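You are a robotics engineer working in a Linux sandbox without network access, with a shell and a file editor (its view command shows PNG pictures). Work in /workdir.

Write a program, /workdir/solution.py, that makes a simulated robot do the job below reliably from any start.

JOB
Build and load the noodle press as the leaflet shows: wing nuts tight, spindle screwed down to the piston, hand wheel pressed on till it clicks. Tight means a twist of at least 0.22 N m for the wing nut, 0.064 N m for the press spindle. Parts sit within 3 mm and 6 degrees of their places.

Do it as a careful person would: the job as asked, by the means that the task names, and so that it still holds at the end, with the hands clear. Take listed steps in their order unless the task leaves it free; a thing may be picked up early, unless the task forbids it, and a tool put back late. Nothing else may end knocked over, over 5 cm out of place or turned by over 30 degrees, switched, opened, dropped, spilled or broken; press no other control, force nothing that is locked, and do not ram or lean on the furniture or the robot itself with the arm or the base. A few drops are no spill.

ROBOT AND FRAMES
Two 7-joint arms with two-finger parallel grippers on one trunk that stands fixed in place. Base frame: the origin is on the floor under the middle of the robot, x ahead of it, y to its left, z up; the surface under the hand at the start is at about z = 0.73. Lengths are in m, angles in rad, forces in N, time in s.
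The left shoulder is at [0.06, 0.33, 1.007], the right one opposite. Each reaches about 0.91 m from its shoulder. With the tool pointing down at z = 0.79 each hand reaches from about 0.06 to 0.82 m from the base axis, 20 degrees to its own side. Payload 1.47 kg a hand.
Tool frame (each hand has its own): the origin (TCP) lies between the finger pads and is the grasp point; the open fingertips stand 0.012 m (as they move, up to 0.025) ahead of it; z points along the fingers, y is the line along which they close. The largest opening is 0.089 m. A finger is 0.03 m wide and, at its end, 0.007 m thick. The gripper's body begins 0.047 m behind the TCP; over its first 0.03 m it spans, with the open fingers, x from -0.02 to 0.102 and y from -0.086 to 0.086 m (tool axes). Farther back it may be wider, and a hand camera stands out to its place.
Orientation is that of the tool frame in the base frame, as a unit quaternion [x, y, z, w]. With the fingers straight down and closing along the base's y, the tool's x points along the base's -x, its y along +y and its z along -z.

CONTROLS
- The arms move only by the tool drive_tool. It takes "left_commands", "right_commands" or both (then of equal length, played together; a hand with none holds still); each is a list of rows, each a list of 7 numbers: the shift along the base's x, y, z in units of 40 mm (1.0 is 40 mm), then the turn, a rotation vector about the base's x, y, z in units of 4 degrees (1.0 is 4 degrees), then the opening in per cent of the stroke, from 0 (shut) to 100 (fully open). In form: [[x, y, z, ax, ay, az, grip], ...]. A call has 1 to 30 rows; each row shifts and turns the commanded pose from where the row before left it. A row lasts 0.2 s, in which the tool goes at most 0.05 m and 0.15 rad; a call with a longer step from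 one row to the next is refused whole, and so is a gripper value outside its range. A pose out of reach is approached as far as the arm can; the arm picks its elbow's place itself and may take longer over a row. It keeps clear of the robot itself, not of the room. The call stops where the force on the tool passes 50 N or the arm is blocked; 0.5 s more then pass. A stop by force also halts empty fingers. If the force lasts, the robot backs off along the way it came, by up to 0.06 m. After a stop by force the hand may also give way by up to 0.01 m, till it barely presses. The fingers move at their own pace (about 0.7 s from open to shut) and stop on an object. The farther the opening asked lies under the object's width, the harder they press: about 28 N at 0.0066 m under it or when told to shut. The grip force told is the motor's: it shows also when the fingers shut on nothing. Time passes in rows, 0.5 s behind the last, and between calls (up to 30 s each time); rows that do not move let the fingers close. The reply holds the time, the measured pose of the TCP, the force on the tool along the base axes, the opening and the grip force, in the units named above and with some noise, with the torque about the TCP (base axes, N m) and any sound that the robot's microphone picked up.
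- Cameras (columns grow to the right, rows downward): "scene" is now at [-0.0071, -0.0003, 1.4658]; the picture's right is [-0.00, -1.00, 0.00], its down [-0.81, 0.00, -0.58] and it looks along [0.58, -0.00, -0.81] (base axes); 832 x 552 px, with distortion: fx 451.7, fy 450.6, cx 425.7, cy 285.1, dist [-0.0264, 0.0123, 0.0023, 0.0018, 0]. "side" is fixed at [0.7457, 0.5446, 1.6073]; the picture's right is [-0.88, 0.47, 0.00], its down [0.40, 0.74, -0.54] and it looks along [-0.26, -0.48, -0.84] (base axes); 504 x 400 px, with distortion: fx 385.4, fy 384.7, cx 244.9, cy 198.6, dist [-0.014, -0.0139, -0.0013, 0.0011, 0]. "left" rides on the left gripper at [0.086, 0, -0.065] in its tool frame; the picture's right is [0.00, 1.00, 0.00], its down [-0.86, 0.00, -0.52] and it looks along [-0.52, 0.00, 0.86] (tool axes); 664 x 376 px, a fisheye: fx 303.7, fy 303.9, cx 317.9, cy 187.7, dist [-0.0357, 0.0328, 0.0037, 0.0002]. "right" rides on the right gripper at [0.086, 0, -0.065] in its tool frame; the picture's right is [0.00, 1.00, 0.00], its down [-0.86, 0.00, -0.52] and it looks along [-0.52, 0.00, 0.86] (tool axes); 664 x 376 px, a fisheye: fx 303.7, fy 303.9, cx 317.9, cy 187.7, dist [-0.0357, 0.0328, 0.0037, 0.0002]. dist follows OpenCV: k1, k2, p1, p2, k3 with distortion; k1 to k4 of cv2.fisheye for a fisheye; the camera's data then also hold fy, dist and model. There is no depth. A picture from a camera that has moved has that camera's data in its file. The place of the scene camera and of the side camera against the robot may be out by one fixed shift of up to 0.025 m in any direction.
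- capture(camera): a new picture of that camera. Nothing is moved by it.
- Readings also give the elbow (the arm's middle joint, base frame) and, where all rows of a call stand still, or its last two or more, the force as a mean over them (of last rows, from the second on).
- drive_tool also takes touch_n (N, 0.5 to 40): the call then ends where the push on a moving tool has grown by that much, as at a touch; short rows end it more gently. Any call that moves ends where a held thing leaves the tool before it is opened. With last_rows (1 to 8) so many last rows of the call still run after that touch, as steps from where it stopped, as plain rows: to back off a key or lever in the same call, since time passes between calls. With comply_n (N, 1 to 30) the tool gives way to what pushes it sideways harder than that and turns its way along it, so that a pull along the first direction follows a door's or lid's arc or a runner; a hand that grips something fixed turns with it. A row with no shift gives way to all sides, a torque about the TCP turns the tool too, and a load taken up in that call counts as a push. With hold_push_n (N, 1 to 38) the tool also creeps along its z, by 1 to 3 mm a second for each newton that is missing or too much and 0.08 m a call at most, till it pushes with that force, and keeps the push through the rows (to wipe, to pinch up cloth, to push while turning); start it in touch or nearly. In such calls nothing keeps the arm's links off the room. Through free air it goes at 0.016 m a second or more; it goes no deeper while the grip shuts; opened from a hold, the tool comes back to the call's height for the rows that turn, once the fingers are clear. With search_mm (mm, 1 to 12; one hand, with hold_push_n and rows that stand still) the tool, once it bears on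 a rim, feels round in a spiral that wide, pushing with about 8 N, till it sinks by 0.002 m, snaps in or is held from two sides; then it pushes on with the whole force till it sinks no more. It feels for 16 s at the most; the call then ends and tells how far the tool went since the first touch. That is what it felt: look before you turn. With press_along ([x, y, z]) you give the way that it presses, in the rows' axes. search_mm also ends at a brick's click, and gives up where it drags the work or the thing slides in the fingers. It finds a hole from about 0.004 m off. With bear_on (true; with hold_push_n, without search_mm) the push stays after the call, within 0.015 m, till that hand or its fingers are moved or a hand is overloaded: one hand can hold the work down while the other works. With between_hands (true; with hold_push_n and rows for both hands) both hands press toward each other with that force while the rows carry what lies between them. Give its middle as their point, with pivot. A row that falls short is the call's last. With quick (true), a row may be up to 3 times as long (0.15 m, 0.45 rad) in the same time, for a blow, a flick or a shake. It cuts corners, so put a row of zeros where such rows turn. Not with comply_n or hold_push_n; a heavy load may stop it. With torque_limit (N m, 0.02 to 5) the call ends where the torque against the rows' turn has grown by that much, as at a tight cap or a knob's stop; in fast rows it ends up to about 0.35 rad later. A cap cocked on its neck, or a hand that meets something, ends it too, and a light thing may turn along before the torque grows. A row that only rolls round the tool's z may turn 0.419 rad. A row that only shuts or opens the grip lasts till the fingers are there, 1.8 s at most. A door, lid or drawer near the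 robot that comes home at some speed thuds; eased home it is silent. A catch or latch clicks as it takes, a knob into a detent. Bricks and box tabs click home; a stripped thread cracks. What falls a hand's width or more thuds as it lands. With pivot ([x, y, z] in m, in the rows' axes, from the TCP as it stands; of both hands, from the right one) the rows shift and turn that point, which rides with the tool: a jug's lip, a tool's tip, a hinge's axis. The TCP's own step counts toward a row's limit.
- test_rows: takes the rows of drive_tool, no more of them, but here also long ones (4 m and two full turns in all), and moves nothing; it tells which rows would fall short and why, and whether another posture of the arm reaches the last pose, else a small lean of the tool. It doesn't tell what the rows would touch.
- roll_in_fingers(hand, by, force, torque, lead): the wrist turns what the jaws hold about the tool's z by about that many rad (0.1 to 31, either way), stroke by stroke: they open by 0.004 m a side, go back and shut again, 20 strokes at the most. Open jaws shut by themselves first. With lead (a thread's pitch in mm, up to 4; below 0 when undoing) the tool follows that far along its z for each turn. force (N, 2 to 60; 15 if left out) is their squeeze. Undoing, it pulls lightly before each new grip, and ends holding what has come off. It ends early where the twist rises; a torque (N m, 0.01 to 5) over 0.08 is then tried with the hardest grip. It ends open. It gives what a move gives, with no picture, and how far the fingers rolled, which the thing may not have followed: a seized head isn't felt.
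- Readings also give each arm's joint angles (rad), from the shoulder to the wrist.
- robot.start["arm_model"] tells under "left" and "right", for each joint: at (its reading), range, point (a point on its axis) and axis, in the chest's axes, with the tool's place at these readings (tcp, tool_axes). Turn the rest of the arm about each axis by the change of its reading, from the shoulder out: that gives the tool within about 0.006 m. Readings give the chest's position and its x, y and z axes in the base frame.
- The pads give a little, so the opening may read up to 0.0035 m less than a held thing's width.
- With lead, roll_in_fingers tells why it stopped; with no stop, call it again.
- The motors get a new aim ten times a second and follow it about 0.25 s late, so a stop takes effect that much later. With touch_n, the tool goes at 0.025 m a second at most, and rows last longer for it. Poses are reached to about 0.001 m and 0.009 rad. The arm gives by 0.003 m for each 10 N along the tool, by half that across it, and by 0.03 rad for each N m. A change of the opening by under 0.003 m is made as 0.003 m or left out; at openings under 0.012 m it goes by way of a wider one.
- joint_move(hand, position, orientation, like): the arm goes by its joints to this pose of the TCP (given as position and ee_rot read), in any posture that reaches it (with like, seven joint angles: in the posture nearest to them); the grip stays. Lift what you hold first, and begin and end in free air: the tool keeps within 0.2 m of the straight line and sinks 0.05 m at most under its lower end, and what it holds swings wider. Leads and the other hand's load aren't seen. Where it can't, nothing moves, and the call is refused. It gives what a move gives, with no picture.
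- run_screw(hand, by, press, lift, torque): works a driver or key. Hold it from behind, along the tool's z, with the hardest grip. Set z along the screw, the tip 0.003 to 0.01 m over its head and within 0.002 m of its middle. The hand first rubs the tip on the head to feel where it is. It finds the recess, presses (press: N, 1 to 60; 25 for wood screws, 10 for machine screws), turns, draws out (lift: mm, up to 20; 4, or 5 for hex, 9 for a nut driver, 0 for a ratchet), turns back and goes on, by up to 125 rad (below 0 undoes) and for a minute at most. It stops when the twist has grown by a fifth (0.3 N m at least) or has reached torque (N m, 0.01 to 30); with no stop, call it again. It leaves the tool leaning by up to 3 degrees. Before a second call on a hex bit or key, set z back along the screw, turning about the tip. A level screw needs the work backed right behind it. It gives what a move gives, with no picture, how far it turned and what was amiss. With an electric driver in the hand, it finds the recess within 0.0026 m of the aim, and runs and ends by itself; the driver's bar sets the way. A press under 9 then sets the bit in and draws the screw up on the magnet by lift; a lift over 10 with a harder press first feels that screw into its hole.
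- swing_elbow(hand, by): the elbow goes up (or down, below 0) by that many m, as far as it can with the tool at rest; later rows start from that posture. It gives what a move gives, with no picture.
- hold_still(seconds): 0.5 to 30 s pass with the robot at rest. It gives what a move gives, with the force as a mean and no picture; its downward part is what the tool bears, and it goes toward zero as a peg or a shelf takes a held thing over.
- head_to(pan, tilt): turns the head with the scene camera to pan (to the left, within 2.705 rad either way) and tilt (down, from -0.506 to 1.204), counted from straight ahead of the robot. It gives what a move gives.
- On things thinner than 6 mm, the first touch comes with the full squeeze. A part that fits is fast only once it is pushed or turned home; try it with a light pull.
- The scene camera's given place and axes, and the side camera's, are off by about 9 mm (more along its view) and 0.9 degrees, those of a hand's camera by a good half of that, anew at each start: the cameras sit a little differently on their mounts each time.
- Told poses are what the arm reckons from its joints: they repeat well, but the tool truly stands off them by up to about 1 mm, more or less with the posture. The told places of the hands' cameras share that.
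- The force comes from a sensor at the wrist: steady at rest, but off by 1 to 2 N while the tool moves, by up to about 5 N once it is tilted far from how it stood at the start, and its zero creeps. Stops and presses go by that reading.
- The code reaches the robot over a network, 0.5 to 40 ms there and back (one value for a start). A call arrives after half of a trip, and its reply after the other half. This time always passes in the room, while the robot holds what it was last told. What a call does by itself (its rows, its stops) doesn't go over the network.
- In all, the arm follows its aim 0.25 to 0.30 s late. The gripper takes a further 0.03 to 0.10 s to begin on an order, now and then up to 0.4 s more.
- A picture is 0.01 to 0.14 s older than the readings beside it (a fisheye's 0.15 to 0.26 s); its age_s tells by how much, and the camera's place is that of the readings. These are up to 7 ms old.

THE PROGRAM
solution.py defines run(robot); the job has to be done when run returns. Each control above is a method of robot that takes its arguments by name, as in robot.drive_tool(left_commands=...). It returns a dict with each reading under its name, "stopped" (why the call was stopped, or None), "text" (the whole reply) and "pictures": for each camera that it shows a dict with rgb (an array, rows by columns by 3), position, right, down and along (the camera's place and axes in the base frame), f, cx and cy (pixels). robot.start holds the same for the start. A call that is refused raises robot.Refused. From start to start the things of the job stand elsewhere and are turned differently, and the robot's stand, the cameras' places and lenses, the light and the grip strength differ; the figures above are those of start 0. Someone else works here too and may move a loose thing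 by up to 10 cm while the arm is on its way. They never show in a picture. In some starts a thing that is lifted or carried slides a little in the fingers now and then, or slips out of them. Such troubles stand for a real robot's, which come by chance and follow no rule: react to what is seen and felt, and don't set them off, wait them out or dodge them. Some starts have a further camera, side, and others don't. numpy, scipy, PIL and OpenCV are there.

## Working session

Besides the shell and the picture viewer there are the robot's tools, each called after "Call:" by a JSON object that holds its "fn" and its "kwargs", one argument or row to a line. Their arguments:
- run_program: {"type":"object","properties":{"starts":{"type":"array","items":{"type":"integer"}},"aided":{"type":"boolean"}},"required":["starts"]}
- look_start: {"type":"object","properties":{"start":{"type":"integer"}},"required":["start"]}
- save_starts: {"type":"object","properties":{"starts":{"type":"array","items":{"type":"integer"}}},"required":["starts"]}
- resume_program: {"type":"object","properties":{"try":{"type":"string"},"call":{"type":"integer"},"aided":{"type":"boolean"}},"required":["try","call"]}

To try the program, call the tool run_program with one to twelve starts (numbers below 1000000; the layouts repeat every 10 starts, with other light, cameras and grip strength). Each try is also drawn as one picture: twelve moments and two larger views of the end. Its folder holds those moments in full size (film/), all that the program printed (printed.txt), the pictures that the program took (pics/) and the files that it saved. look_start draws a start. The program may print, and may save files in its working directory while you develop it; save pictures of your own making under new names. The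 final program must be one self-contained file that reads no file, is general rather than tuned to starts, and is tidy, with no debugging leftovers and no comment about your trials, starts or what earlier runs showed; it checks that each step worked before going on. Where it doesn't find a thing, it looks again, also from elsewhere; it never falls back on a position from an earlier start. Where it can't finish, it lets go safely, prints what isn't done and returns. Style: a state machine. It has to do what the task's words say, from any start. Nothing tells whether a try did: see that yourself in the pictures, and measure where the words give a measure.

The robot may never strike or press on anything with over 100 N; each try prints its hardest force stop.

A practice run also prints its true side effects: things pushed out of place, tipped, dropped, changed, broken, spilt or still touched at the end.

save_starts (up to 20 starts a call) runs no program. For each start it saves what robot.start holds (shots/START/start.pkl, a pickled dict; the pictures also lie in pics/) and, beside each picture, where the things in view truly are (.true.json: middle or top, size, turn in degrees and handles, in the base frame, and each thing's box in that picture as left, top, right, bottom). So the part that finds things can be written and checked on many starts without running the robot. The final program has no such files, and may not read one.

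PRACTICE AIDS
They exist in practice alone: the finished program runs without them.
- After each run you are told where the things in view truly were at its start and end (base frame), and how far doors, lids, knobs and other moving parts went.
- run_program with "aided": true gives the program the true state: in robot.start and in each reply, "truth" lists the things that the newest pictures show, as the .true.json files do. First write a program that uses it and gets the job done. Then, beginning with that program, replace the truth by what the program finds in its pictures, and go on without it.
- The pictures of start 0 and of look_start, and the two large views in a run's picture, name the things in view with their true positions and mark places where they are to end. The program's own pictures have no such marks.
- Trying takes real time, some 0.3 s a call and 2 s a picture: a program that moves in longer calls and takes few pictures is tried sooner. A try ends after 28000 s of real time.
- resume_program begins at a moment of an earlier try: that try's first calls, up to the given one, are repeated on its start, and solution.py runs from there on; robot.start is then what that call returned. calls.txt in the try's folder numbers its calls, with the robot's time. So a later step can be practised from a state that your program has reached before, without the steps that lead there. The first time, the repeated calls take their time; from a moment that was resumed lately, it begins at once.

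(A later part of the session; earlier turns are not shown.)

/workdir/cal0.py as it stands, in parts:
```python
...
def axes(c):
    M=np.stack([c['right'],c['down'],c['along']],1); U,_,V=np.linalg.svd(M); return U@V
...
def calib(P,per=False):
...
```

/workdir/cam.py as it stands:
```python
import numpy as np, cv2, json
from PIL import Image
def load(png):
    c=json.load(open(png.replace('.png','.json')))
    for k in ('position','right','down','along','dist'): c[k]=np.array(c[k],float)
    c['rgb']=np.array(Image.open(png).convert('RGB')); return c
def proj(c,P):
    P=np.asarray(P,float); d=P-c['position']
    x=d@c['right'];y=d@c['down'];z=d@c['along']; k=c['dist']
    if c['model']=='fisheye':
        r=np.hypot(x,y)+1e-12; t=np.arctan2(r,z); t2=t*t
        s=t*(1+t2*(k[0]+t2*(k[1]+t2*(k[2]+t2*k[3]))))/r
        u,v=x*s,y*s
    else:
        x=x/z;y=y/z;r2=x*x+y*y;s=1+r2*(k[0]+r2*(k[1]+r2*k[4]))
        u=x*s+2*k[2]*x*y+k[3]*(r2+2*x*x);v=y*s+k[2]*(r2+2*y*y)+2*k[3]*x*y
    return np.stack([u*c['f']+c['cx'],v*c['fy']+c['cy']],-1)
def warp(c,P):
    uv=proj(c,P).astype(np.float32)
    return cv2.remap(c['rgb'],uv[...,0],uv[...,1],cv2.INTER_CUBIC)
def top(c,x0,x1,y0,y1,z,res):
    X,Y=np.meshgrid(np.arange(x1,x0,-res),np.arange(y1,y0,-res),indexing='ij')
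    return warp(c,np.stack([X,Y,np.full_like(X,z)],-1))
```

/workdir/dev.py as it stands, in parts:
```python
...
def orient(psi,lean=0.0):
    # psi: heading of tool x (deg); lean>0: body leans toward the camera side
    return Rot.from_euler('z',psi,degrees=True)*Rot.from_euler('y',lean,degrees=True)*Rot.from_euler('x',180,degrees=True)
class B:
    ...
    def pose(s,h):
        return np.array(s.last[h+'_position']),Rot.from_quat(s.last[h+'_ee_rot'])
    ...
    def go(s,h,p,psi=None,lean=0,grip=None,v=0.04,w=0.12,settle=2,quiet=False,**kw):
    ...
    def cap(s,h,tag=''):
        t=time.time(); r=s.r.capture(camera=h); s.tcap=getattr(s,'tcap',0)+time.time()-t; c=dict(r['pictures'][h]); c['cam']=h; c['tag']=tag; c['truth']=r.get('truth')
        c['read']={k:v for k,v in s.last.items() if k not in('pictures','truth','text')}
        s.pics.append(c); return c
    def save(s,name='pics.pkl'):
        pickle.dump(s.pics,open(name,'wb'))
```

```bash
cd /workdir; cat >> dev.py <<'EOF'
    def look(s,h,t,psi,lean,d,tag='',safe=0.98):
        R=orient(psi,lean); p=np.array(t)-R.apply(np.array([0.086,0,-0.065])+d*np.array([-0.517,0,0.856]))
        q=s.pose(h)[0]
        if safe:
            s.go(h,[q[0],q[1],max(q[2],safe)],lean=s.lean.get(h,0),quiet=True,settle=0)
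            s.go(h,[p[0],p[1],max(p[2],safe)],psi,lean,quiet=True,settle=0)
        s.go(h,p,psi,lean,quiet=True,settle=3); s.lean[h]=lean
        s.last=s.r.hold_still(seconds=0.5)
        e=np.linalg.norm(s.pose(h)[0]-p)
        if e>0.003 or s.last['stopped']: print('short',tag,e)
        c=s.cap(h,tag); c['target']=t; return c
    lean={}
EOF
cat > body.py <<'EOF'
def run(robot):
    b=B(robot); t0=time.time()
    b.go('left',[0.3,0.5,1.1],-150,quiet=True)
    for tag,t in (('wheel',[0.343,-0.16,0.74]),('nut',[0.492,-0.165,0.74]),('spindle',[0.595,-0.235,0.74]),('brass',[0.414,-0.338,0.745]),('black',[0.597,-0.16,0.745]),('seal',[0.717,-0.232,0.755]),('socket',[0.717,-0.32,0.76])):
        b.look('right',t,150,25,0.15,tag)
        b.look('right',t,60 if t[0]<0.7 else 10,-25,0.16,tag)
        if tag in('nut','spindle','seal','wheel','socket'): b.look('right',t,-80,25,0.15,tag)
    b.look('right',[0.69,-0.053,0.74],20,-30,0.17,'yoke')
    b.look('right',[0.69,-0.1,0.74],-90,10,0.17,'yoke')
    b.look('right',[0.768,-0.05,0.74],150,0,0.2,'bridge')
    b.look('right',[0.365,0.04,0.89],-80,25,0.15,'rod')
    b.look('right',[0.456,0.02,0.74],-90,10,0.26,'base')
    b.look('right',[0.456,0.02,0.74],-90,-25,0.31,'base')
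    b.go('right',[0.3,-0.5,1.1],0,quiet=True)
    for tag,t in (('bowl',[0.58,0.177,0.75]),('sieve',[0.555,0.314,0.76]),('barrel',[0.637,0.324,0.77]),('piston',[0.728,0.381,0.75]),('long',[0.428,0.248,0.79])):
        b.look('left',t,-150 if tag!='bowl' else 100,15,0.18,tag)
        b.look('left',t,0,-25,0.16,tag)
    b.look('left',[0.904,0.259,0.76],-160,30,0.2,'dough')
    b.save(); print('real',time.time()-t0,'cap',b.tcap,time.ctime())
EOF
cat dev.py body.py > solution.py
```

```text
(no output)
```

Call:
{"fn": "run_program", "kwargs": {
  "starts": [0]
}}

```text
start 0: the program ran to its end; ended at 331 s after 190 calls; force stops 0; side effects: np leaflet is still touched; picture: runs/006_start0/film.png
truly, at the start (base frame, m): noodle press base middle [0.456, 0.031, 0.818], turned 1.0 degrees; noodle bowl middle [0.58, 0.177, 0.744], turned -83.0 degrees; bamboo sieve middle [0.555, 0.314, 0.749], turned -61.0 degrees; short pillar middle [0.665, 0.088, 0.755], turned -99.0 degrees; long pillar middle [0.428, 0.248, 0.765], turned -55.0 degrees; short pillar middle [0.765, 0.251, 0.755], turned 142.0 degrees; long pillar middle [0.374, 0.172, 0.765], turned 70.0 degrees; ring yoke middle [0.69, -0.053, 0.736], turned -90.0 degrees; press bridge middle [0.768, -0.02, 0.74], turned -90.0 degrees; brass die middle [0.414, -0.338, 0.742], turned 101.0 degrees; copper die middle [0.55, -0.33, 0.742], turned 149.0 degrees; black die middle [0.597, -0.16, 0.742], turned 90.0 degrees; red seal middle [0.717, -0.232, 0.756], turned -87.0 degrees; brass barrel middle [0.637, 0.324, 0.755], turned 178.0 degrees; rice dough middle [0.904, 0.259, 0.754], turned -66.0 degrees; wooden piston middle [0.728, 0.381, 0.742], turned 96.0 degrees
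truly, at the end (base frame, m): noodle press base middle [0.456, 0.031, 0.818], turned 1.0 degrees; noodle bowl middle [0.58, 0.177, 0.744], turned -83.0 degrees; bamboo sieve middle [0.555, 0.314, 0.749], turned -61.0 degrees; short pillar middle [0.665, 0.088, 0.755], turned -99.0 degrees; long pillar middle [0.428, 0.248, 0.765], turned -55.0 degrees; short pillar middle [0.765, 0.251, 0.755], turned 142.0 degrees; long pillar middle [0.374, 0.172, 0.765], turned 70.0 degrees; ring yoke middle [0.69, -0.053, 0.736], turned -90.0 degrees; press bridge middle [0.768, -0.02, 0.74], turned -90.0 degrees; brass die middle [0.414, -0.338, 0.742], turned 101.0 degrees; copper die middle [0.55, -0.33, 0.742], turned 149.0 degrees; black die middle [0.597, -0.16, 0.742], turned 90.0 degrees; red seal middle [0.717, -0.232, 0.756], turned -87.0 degrees; brass barrel middle [0.637, 0.324, 0.755], turned 178.0 degrees; rice dough middle [0.904, 0.259, 0.754], turned -66.0 degrees; wooden piston middle [0.728, 0.381, 0.742], turned 96.0 degrees
short socket 0.13336023469557534
short bridge 0.05035219480201639
real 567.7847821712494 cap 74.67061424255371 Sat Dec 26 11:53:44 2026
```

```bash
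cd /workdir; python3 -c "
from cam import *
import pickle
P=pickle.load(open('runs/006_start0/pics.pkl','rb'))
print([(i,c['tag']) for i,c in enumerate(P)])
ims=[cv2.resize(c['rgb'][::-1,::-1][376-188-85:376-188+85,664-318-90:664-318+90],None,fx=2.2,fy=2.2,interpolation=cv2.INTER_CUBIC) for c in P[:19]]
ims.append(ims[0]*0)
Image.fromarray(np.vstack([np.hstack(ims[k*5:k*5+5]) for k in range(4)])).save('tmp/a.png')
"
```

```text
[(0, 'wheel'), (1, 'wheel'), (2, 'wheel'), (3, 'nut'), (4, 'nut'), (5, 'nut'), (6, 'spindle'), (7, 'spindle'), (8, 'spindle'), (9, 'brass'), (10, 'brass'), (11, 'black'), (12, 'black'), (13, 'seal'), (14, 'seal'), (15, 'seal'), (16, 'socket'), (17, 'socket'), (18, 'socket'), (19, 'yoke'), (20, 'yoke'), (21, 'bridge'), (22, 'rod'), (23, 'base'), (24, 'base'), (25, 'bowl'), (26, 'bowl'), (27, 'sieve'), (28, 'sieve'), (29, 'barrel'), (30, 'barrel'), (31, 'piston'), (32, 'piston'), (33, 'long'), (34, 'long'), (35, 'dough')]
```

View /workdir/tmp/a.png

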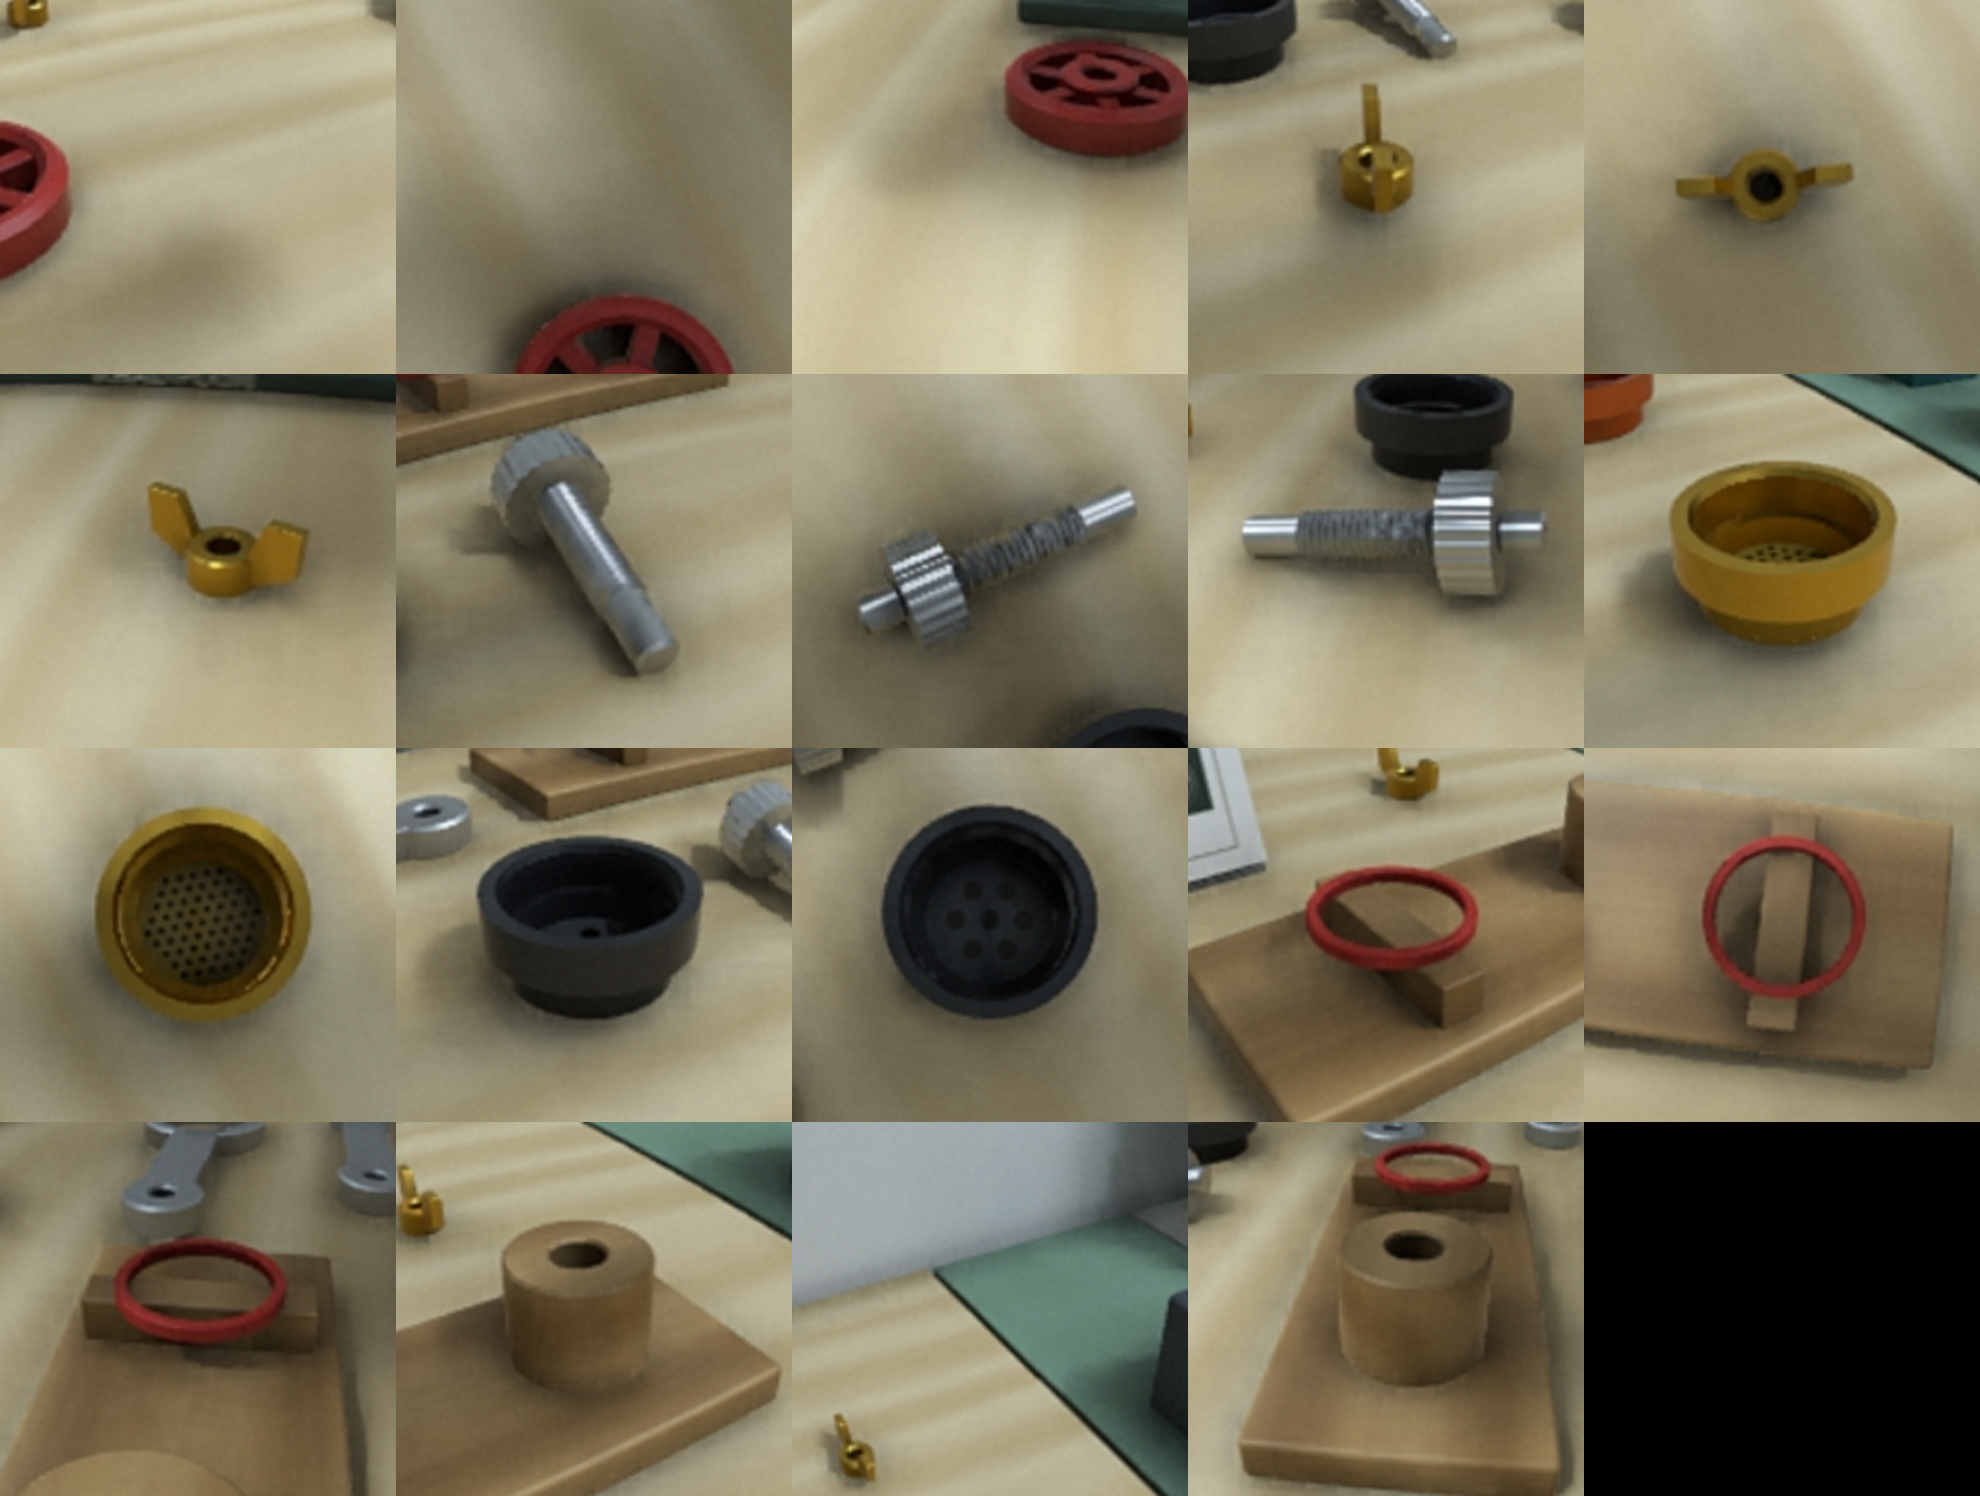

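```bash
cd /workdir; python3 -c "
from cam import *
import pickle
P=pickle.load(open('runs/006_start0/pics.pkl','rb'))
ims=[cv2.resize(c['rgb'][::-1,::-1][376-188-95:376-188+95,664-318-100:664-318+100],None,fx=1.65,fy=1.65,interpolation=cv2.INTER_CUBIC) for c in [P[22]]+P[25:36]]
A=np.vstack([np.hstack(ims[k*6:k*6+6]) for k in range(2)])
B=np.vstack([np.hstack([P[i]['rgb'][::-1,::-1] for i in r]) for r in ((19,20,21),(22,23,24))])
Image.fromarray(np.vstack([A,B[:,:A.shape[1]]])).save('tmp/a.png')
"
```

```text
(no output)
```

View /workdir/tmp/a.png

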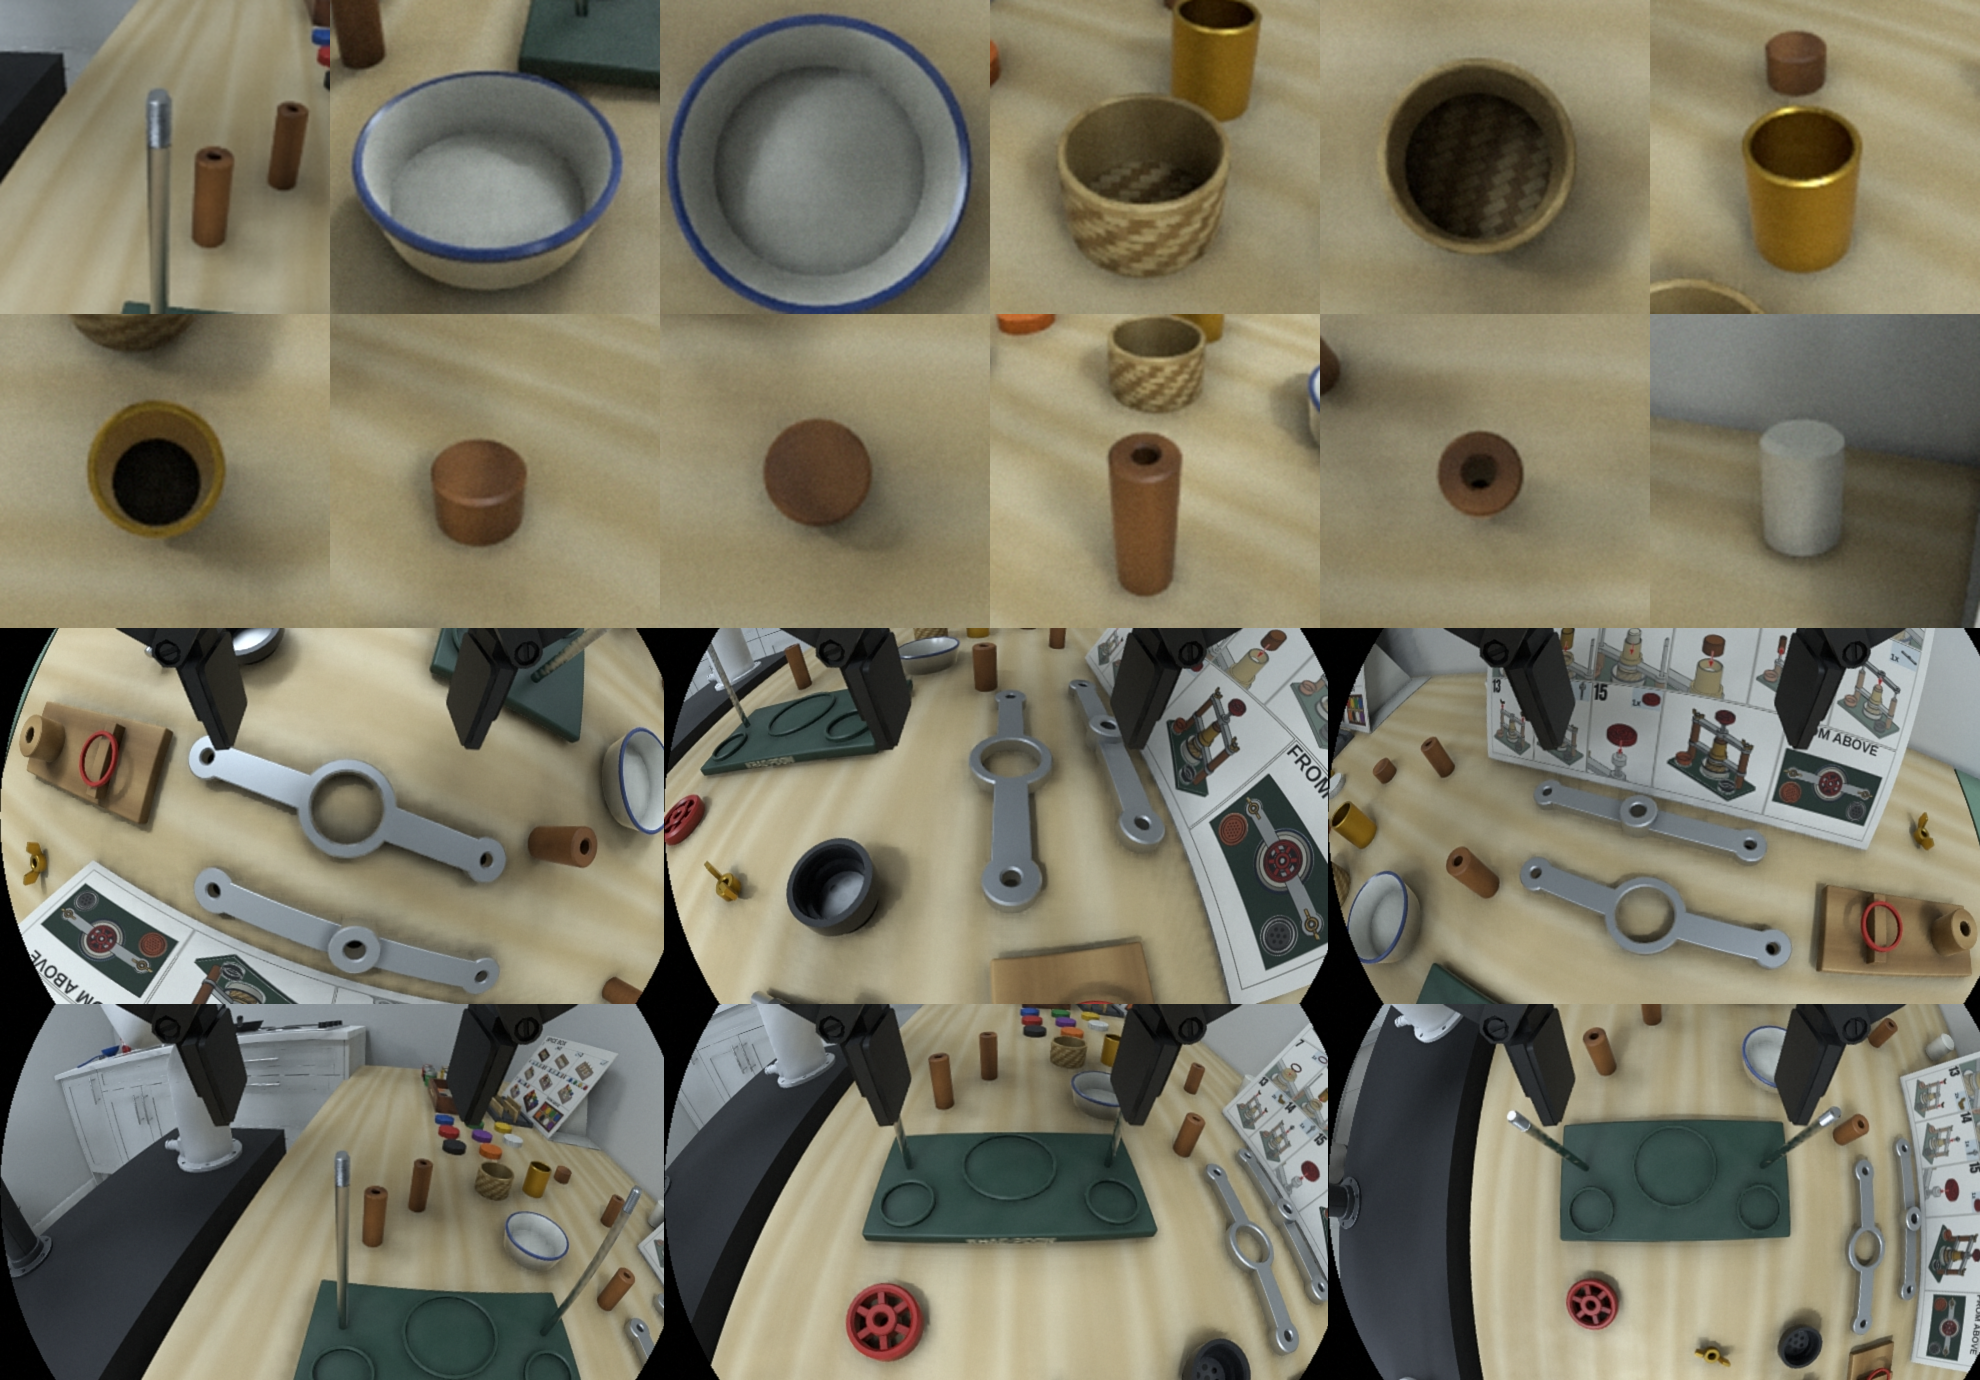

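```bash
cd /workdir
cat > body.py <<'EOF'
def run(robot):
    b=B(robot); t0=time.time(); P=lambda r:print({k:v for k,v in r.items() if k not in('pictures','truth') and not k.startswith(('left','chest','head','text'))}, '\nTEXT',[l for l in r['text'].split('\n') if not l.startswith(('left_','right_','chest','head','time'))])
    b.go('left',[0.3,0.5,1.1],-150,quiet=True)
    P(robot.test_rows(right_commands=[[2,0,0,0,0,0,100],[0,0,0,0,0,-30,100],[10,0,0,0,0,0,100],[-10,0,0,0,0,70,100]]))
    P(robot.test_rows(right_commands=[[2,0,0,0,0,0,100]]))
    b.go('right',[0.36,-0.26,0.95],60,quiet=True)
    for i in range(3):
        b.last=robot.hold_still(seconds=0.5); print(b.last['right_position'],b.last['right_elbow'],b.last['time'])
    for i in range(6):
        b.last=robot.drive_tool(right_commands=[[1 if i%2==0 else -1,0,0,0,0,0,100]]); print(b.last['right_position'],b.last['time'])
    for i in range(4):
        b.last=robot.drive_tool(right_commands=[[0.005,0,0,0,0,0,100]]); print(b.last['right_position'],b.last['time'])
    b.last=robot.swing_elbow(hand='right',by=0.3); P(b.last)
    for g in (0,35,65,100):
        b.go('right',[0.36,-0.26,0.78],60,grip=g,quiet=True,settle=5); b.cap('right','f%d'%g)
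        r=b.go('right',[0.36,-0.26,0.735],60,grip=g,v=0.002,touch_n=3,quiet=True,settle=0); 
        print(g,r['right_position'],r['right_width'],r['right_contact_force'],r['stopped'],r['time'])
        b.last=r=robot.hold_still(seconds=0.5);print(r['right_position'],r['right_contact_force'])
    P(r)
    b.go('right',[0.36,-0.26,1.0],60,quiet=True)
    b.go('right',[0.40,-0.17,1.0],0,quiet=True)
    b.go('left',[0.40,0.10,1.02],-270+360,50,quiet=False)
    for psi,g in((0,100),(90,100),(90,35),(90,0),(-90,65)):
        b.go('right',[0.40,-0.17,1.0],psi,grip=g,quiet=True,settle=5); c=b.cap('left','g')
        b.cap('right','g%d'%g)
    b.save(); print('real',time.time()-t0,'cap',b.tcap,time.ctime())
EOF
cat dev.py body.py > solution.py
```

```text
(no output)
```

Call:
{"fn": "run_program", "kwargs": {
  "starts": [0]
}}

```text
start 0: the program ran to its end; ended at 78 s after 54 calls; force stops 0; side effects: none; picture: runs/007_start0/film.png
truly, at the start (base frame, m): noodle press base middle [0.456, 0.031, 0.818], turned 1.0 degrees; noodle bowl middle [0.58, 0.177, 0.744], turned -83.0 degrees; bamboo sieve middle [0.555, 0.314, 0.749], turned -61.0 degrees; short pillar middle [0.665, 0.088, 0.755], turned -99.0 degrees; long pillar middle [0.428, 0.248, 0.765], turned -55.0 degrees; short pillar middle [0.765, 0.251, 0.755], turned 142.0 degrees; long pillar middle [0.374, 0.172, 0.765], turned 70.0 degrees; ring yoke middle [0.69, -0.053, 0.736], turned -90.0 degrees; press bridge middle [0.768, -0.02, 0.74], turned -90.0 degrees; brass die middle [0.414, -0.338, 0.742], turned 101.0 degrees; copper die middle [0.55, -0.33, 0.742], turned 149.0 degrees; black die middle [0.597, -0.16, 0.742], turned 90.0 degrees; red seal middle [0.717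, -0.232, 0.756], turned -87.0 degrees; brass barrel middle [0.637, 0.324, 0.755], turned 178.0 degrees; rice dough middle [0.904, 0.259, 0.754], turned -66.0 degrees; wooden piston middle [0.728, 0.381, 0.742], turned 96.0 degrees
truly, at the end (base frame, m): noodle press base middle [0.456, 0.031, 0.818], turned 1.0 degrees; noodle bowl middle [0.58, 0.177, 0.744], turned -83.0 degrees; bamboo sieve middle [0.555, 0.314, 0.749], turned -61.0 degrees; short pillar middle [0.665, 0.088, 0.755], turned -99.0 degrees; long pillar middle [0.428, 0.248, 0.765], turned -55.0 degrees; short pillar middle [0.765, 0.251, 0.755], turned 142.0 degrees; long pillar middle [0.374, 0.172, 0.765], turned 70.0 degrees; ring yoke middle [0.69, -0.053, 0.736], turned -90.0 degrees; press bridge middle [0.768, -0.02, 0.74], turned -90.0 degrees; brass die middle [0.414, -0.338, 0.742], turned 101.0 degrees; copper die middle [0.55, -0.33, 0.742], turned 149.0 degrees; black die middle [0.597, -0.16, 0.742], turned 90.0 degrees; red seal middle [0.717, -0.232, 0.756], turned -87.0 degrees; brass barrel middle [0.637, 0.324, 0.755], turned 178.0 degrees; rice dough middle [0.904, 0.259, 0.754], turned -66.0 degrees; wooden piston middle [0.728, 0.381, 0.742], turned 96.0 degrees
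.2607, 0.9502] 11.2
[0.3592, -0.261, 0.9502] 11.9
[0.3994, -0.2608, 0.9502] 12.7
[0.3588, -0.2607, 0.9502] 13.5
[0.3999, -0.2607, 0.9503] 14.2
[0.3589, -0.2611, 0.9503] 15.0
[0.3593, -0.261, 0.9505] 15.7
[0.3593, -0.261, 0.9504] 16.5
[0.3593, -0.261, 0.9504] 17.2
[0.3601, -0.2607, 0.9505] 18.0
{'stopped': None, 'time': 19.0, 'right_position': [0.36, -0.2608, 0.9504], 'right_ee_rot': [0.867, 0.498, -0.001, 0.0], 'right_contact_force': [0.1, -0.5, -0.2], 'right_torque': [0.08, 0.01, -0.01], 'right_width': 0.0889, 'right_finger_force': 0.0, 'right_joint angles': [0.609, -0.583, -0.342, 2.587, -0.208, 1.121, -0.632], 'right_elbow': [-0.028, -0.4132, 1.2789], 'right hand out of reach, approached as far as the arm can': 'row 1'} 
TEXT ['right hand out of reach, approached as far as the arm can: row 1']
0 [0.3604, -0.2598, 0.7544] 0.0 [0.3, -0.2, -0.1] stopped in row 15 (right hand): the force on the tool changed by as much as was asked; the commanded pose now lies on the row's line, as far along as the tool got 25.2
[0.3604, -0.2599, 0.7544] [0.0, 0.0, 0.2]
35 [0.3602, -0.2598, 0.7552] 0.0308 [-0.1, 0.0, 0.3] stopped in row 15 (right hand): the force on the tool changed by as much as was asked; the commanded pose now lies on the row's line, as far along as the tool got 31.5
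[0.3603, -0.2598, 0.7551] [0.1, 0.3, 0.6]
65 [0.3597, -0.2601, 0.7518] 0.0581 [0.0, 0.4, 0.3] stopped in row 17 (right hand): the force on the tool changed by as much as was asked; the commanded pose now lies on the row's line, as far along as the tool got 38.2
[0.3597, -0.2601, 0.7518] [0.2, 0.2, 0.4]
100 [0.36, -0.2597, 0.7426] 0.0889 [-0.1, 0.3, 0.3] stopped in row 22 (right hand): the force on the tool changed by as much as was asked; the commanded pose now lies on the row's line, as far along as the tool got 45.9
[0.3599, -0.2598, 0.7426] [0.1, 0.0, 0.1]
{'stopped': None, 'time': 46.9, 'right_position': [0.3599, -0.2598, 0.7426], 'right_ee_rot': [0.867, 0.498, 0.001, 0.0], 'right_contact_force': [0.1, 0.0, 0.1], 'right_mean force': [0.15, 0.07, 0.29], 'right_torque': [0.01, 0.01, 0.0], 'right_width': 0.0889, 'right_finger_force': 0.7, 'right_joint angles': [0.688, 0.044, -0.442, 2.827, 0.066, 0.272, -0.86], 'right_elbow': [0.121, -0.309, 1.2978]} 
TEXT []
left [0.4, 0.1, 1.02] -> [0.4, 0.1006, 1.0209] F [0.4, -1.0, 1.4] T [0.27, 0.05, -0.05] w 0.0889 0.0 q [-0.284, -0.429, 0.412, 2.459, 1.122, 1.26, 1.189] None t 60.7
real 174.265864610672 cap 31.933863878250122 Sat Dec 26 12:00:30 2026
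```

```bash
cd /workdir; head -c 3000 runs/007_start0/printed.txt
```

```text
{'stopped': None, 'right hand would fall short': 'row 3, 4 (row 3: the arm is stretched; short by 0.183 m and 0.0 rad; another posture of the arm reaches the last pose)'} 
TEXT ['right hand would fall short: row 3, 4 (row 3: the arm is stretched; short by 0.183 m and 0.0 rad; another posture of the arm reaches the last pose)']
{'stopped': None, 'every row is in reach': ''} 
TEXT ['every row is in reach']
[0.3594, -0.2609, 0.9505] [-0.019, -0.439, 1.2719] 8.4
[0.3594, -0.2609, 0.9505] [-0.019, -0.439, 1.2719] 9.4
[0.3594, -0.2609, 0.9505] [-0.019, -0.439, 1.2719] 10.4
[0.3997, -0.2607, 0.9502] 11.2
[0.3592, -0.261, 0.9502] 11.9
[0.3994, -0.2608, 0.9502] 12.7
[0.3588, -0.2607, 0.9502] 13.5
[0.3999, -0.2607, 0.9503] 14.2
[0.3589, -0.2611, 0.9503] 15.0
[0.3593, -0.261, 0.9505] 15.7
[0.3593, -0.261, 0.9504] 16.5
[0.3593, -0.261, 0.9504] 17.2
[0.3601, -0.2607, 0.9505] 18.0
{'stopped': None, 'time': 19.0, 'right_position': [0.36, -0.2608, 0.9504], 'right_ee_rot': [0.867, 0.498, -0.001, 0.0], 'right_contact_force': [0.1, -0.5, -0.2], 'right_torque': [0.08, 0.01, -0.01], 'right_width': 0.0889, 'right_finger_force': 0.0, 'right_joint angles': [0.609, -0.583, -0.342, 2.587, -0.208, 1.121, -0.632], 'right_elbow': [-0.028, -0.4132, 1.2789], 'right hand out of reach, approached as far as the arm can': 'row 1'} 
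TEXT ['right hand out of reach, approached as far as the arm can: row 1']
0 [0.3604, -0.2598, 0.7544] 0.0 [0.3, -0.2, -0.1] stopped in row 15 (right hand): the force on the tool changed by as much as was asked; the commanded pose now lies on the row's line, as far along as the tool got 25.2
[0.3604, -0.2599, 0.7544] [0.0, 0.0, 0.2]
35 [0.3602, -0.2598, 0.7552] 0.0308 [-0.1, 0.0, 0.3] stopped in row 15 (right hand): the force on the tool changed by as much as was asked; the commanded pose now lies on the row's line, as far along as the tool got 31.5
[0.3603, -0.2598, 0.7551] [0.1, 0.3, 0.6]
65 [0.3597, -0.2601, 0.7518] 0.0581 [0.0, 0.4, 0.3] stopped in row 17 (right hand): the force on the tool changed by as much as was asked; the commanded pose now lies on the row's line, as far along as the tool got 38.2
[0.3597, -0.2601, 0.7518] [0.2, 0.2, 0.4]
100 [0.36, -0.2597, 0.7426] 0.0889 [-0.1, 0.3, 0.3] stopped in row 22 (right hand): the force on the tool changed by as much as was asked; the commanded pose now lies on the row's line, as far along as the tool got 45.9
[0.3599, -0.2598, 0.7426] [0.1, 0.0, 0.1]
{'stopped': None, 'time': 46.9, 'right_position': [0.3599, -0.2598, 0.7426], 'right_ee_rot': [0.867, 0.498, 0.001, 0.0], 'right_contact_force': [0.1, 0.0, 0.1], 'right_mean force': [0.15, 0.07, 0.29], 'right_torque': [0.01, 0.01, 0.0], 'right_width': 0.0889, 'right_finger_force': 0.7, 'right_joint angles': [0.688, 0.044, -0.442, 2.827, 0.066, 0.272, -0.86], 'right_elbow': [0.121, -0.309, 1.2978]} 
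TEXT []
left [0.4, 0.1, 1.02] -> [0.4, 0.1006, 1.0209] F [0.4, -1.0, 1.4] T [0.27, 0.05, -0.05] w 0.0889 0.0 q [-0.284, -0.429, 0.412, 2.459, 1.122, 1.26, 1.18
```

```bash
cd /workdir
python3 -c "
from cam import *
import pickle
P=pickle.load(open('runs/007_start0/pics.pkl','rb'))
print([(i,c['cam'],c['tag']) for i,c in enumerate(P)])
L=[c for c in P if c['tag']=='g']; ims=[]
from scipy.spatial.transform import Rotation as Rot
for c in L:
    R=Rot.from_quat(c['read']['right_ee_rot']); p=np.array(c['read']['right_position'])
    Z,X=np.meshgrid(np.arange(0.2,-0.04,-0.0005),np.arange(-0.12,0.12,0.0005),indexing='ij')
    im=warp(c,np.stack([p[0]+X,p[1]+0*X,p[2]+Z],-1)); im=(255*(im/255)**0.6).astype(np.uint8)
    for k in range(0,480,40): im[k,::3]=(255,0,0); im[::3,k]=(255,0,0)
    im[400,:]=(0,255,0); im[:,240]=(0,255,0)
    ims.append(im)
ims.append(cv2.resize(L[0]['rgb'][::-1,::-1],(480,480)))
Image.fromarray(np.vstack([np.hstack(ims[:3]),np.hstack(ims[3:])])).save('tmp/a.png')
print(L[0]['position'],L[0]['along'])
"
```

```text
[(0, 'right', 'f0'), (1, 'right', 'f35'), (2, 'right', 'f65'), (3, 'right', 'f100'), (4, 'left', 'g'), (5, 'right', 'g100'), (6, 'left', 'g'), (7, 'right', 'g100'), (8, 'left', 'g'), (9, 'right', 'g35'), (10, 'left', 'g'), (11, 'right', 'g0'), (12, 'left', 'g'), (13, 'right', 'g65')]
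[0.4007 0.2059 0.9968] [ 0.001  -0.988  -0.1547]
```

View /workdir/tmp/a.png

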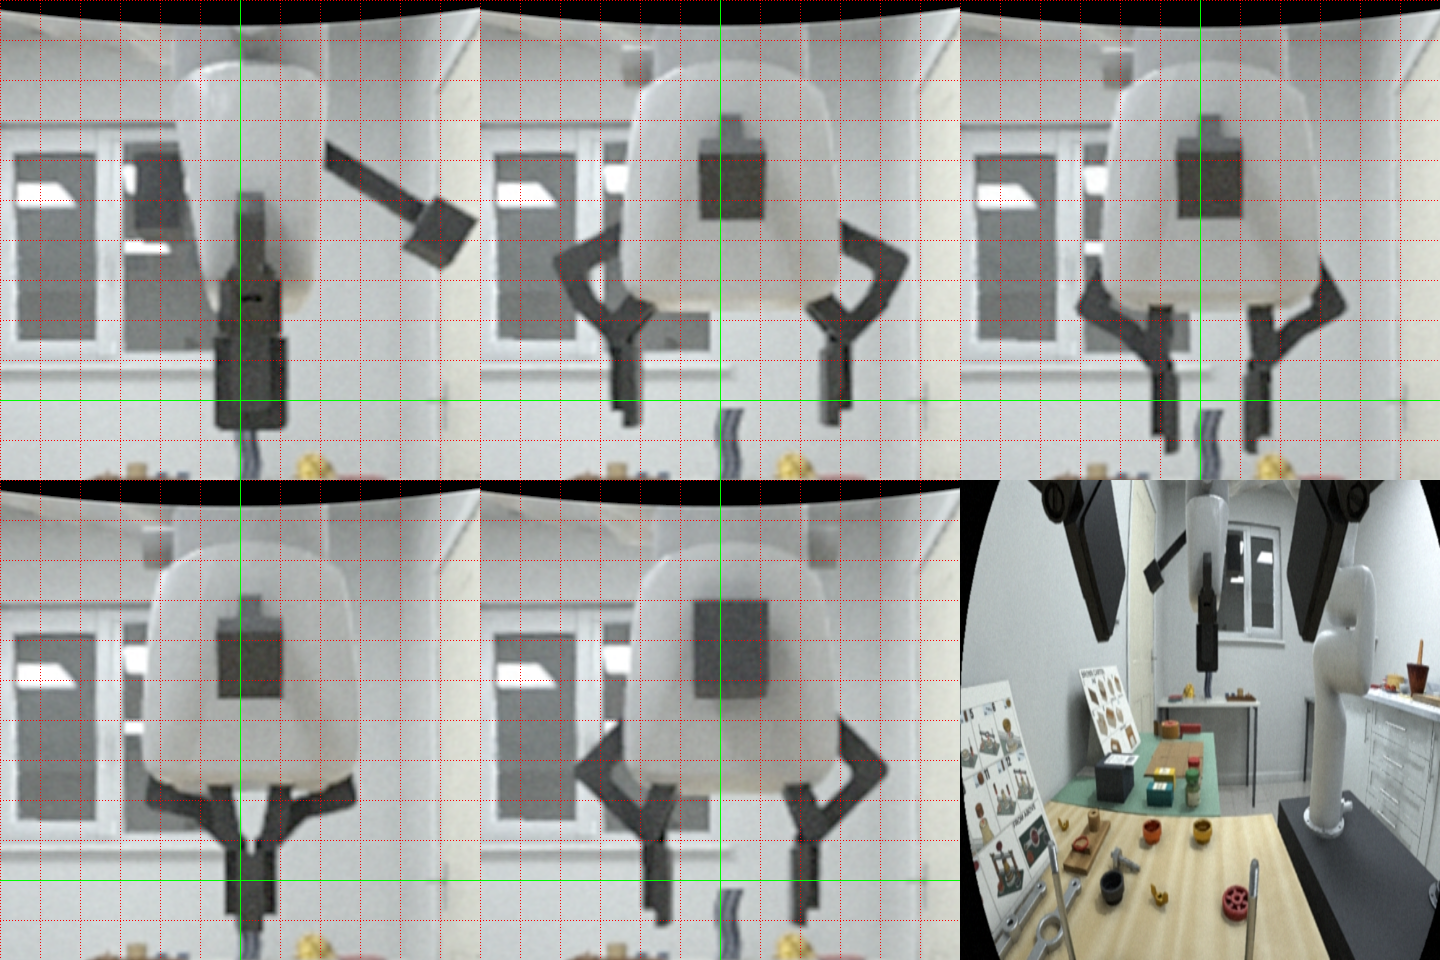

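```bash
cd /workdir
cat > meas0.py <<'EOF'
from cal0 import *
A=pickle.load(open('runs/005_start0/pics.pkl','rb'))+pickle.load(open('runs/006_start0/pics.pkl','rb'))
for h in('left','right'):
    P=[c for c in A if c['cam']==h]
    x=calib(P[:9]+P[9::2])
    for c in P:
        R=axes(c); c['position']=c['position']+R@x[3:]; R=R@Rot.from_rotvec(x[:3]).as_matrix(); c['right'],c['down'],c['along']=R.T
pickle.dump(A,open('tmp/cal_start0.pkl','wb'))
EOF
python3 meas0.py
cat > meas1.py <<'EOF'
from cam import *
import pickle
A=pickle.load(open('tmp/cal_start0.pkl','rb')); C=A[19:]
def grid(im,res,step=0.01):
    n=int(round(step/res)); h,w=im.shape[:2]
    for k in range(h//2%n,h,n): im[k,::4]=(0,255,255)
    for k in range(w//2%n,w,n): im[::4,k]=(0,255,255)
    im[h//2,::2]=(255,0,255); im[::2,w//2]=(255,0,255); return im
def T(c,x,y,z,s=0.04,res=0.0002):
    U,V=np.meshgrid(np.arange(200,-200,-1)*res,np.arange(200,-200,-1)*res,indexing='ij')
    return grid((255*(warp(c,np.stack([x+U,y+V,z+0*U],-1))/255)**0.7).astype(np.uint8),res)
def S(c,x,y,z,res=0.0002,ang=None):
    d=np.array([x,y])-c['position'][:2]; d/=np.linalg.norm(d); e=np.array([d[1],-d[0]])
    if ang is not None: e=np.array([np.cos(ang),np.sin(ang)])
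    U,V=np.meshgrid(np.arange(200,-200,-1)*res,np.arange(-200,200)*res,indexing='ij')
    return grid((255*(warp(c,np.stack([x+V*e[0],y+V*e[1],z+U],-1))/255)**0.7).astype(np.uint8),res)
def sheet(ims,n,f='tmp/a.png'):
    while len(ims)%n: ims.append(ims[0]*0)
    Image.fromarray(np.vstack([np.hstack(ims[k:k+n]) for k in range(0,len(ims),n)])).save(f)
if __name__=='__main__':
    sheet([T(C[4],0.492,-0.165,0.74),T(C[3],0.492,-0.165,0.74),T(C[5],0.492,-0.165,0.74),T(C[7],0.595,-0.235,0.74),T(C[8],0.595,-0.235,0.74),
       T(C[10],0.414,-0.338,0.754),S(C[9],0.414,-0.338,0.75),T(C[14],0.717,-0.232,0.758),T(C[16],0.717,-0.32,0.77),T(C[18],0.717,-0.32,0.77),
       T(C[30],0.637,0.324,0.78),T(C[34],0.428,0.248,0.80),S(C[22],0.36,0.044,0.89),T(C[19],0.69,-0.053,0.742),T(C[19],0.768,-0.02,0.75)],5)
EOF
python3 meas1.py
```

```text
n 1831 3880 rot [-0.336 -0.611 -0.078] t [-0.83  0.94  5.63] mad 0.305 | rot [-0.192 -0.634 -0.01 ] t [-0.65  1.58  5.43] mad 0.246 e [1.13 0.47 0.51 1.17 0.92 0.83]
n 2083 6076 rot [-0.189 -0.437  0.305] t [ 2.28 -3.99 -7.59] mad 0.271 | rot [-0.146 -0.399  0.247] t [ 2.   -3.59 -8.31] mad 0.238 e [0.47 0.57 0.4  0.87 0.9  0.8 ]
```

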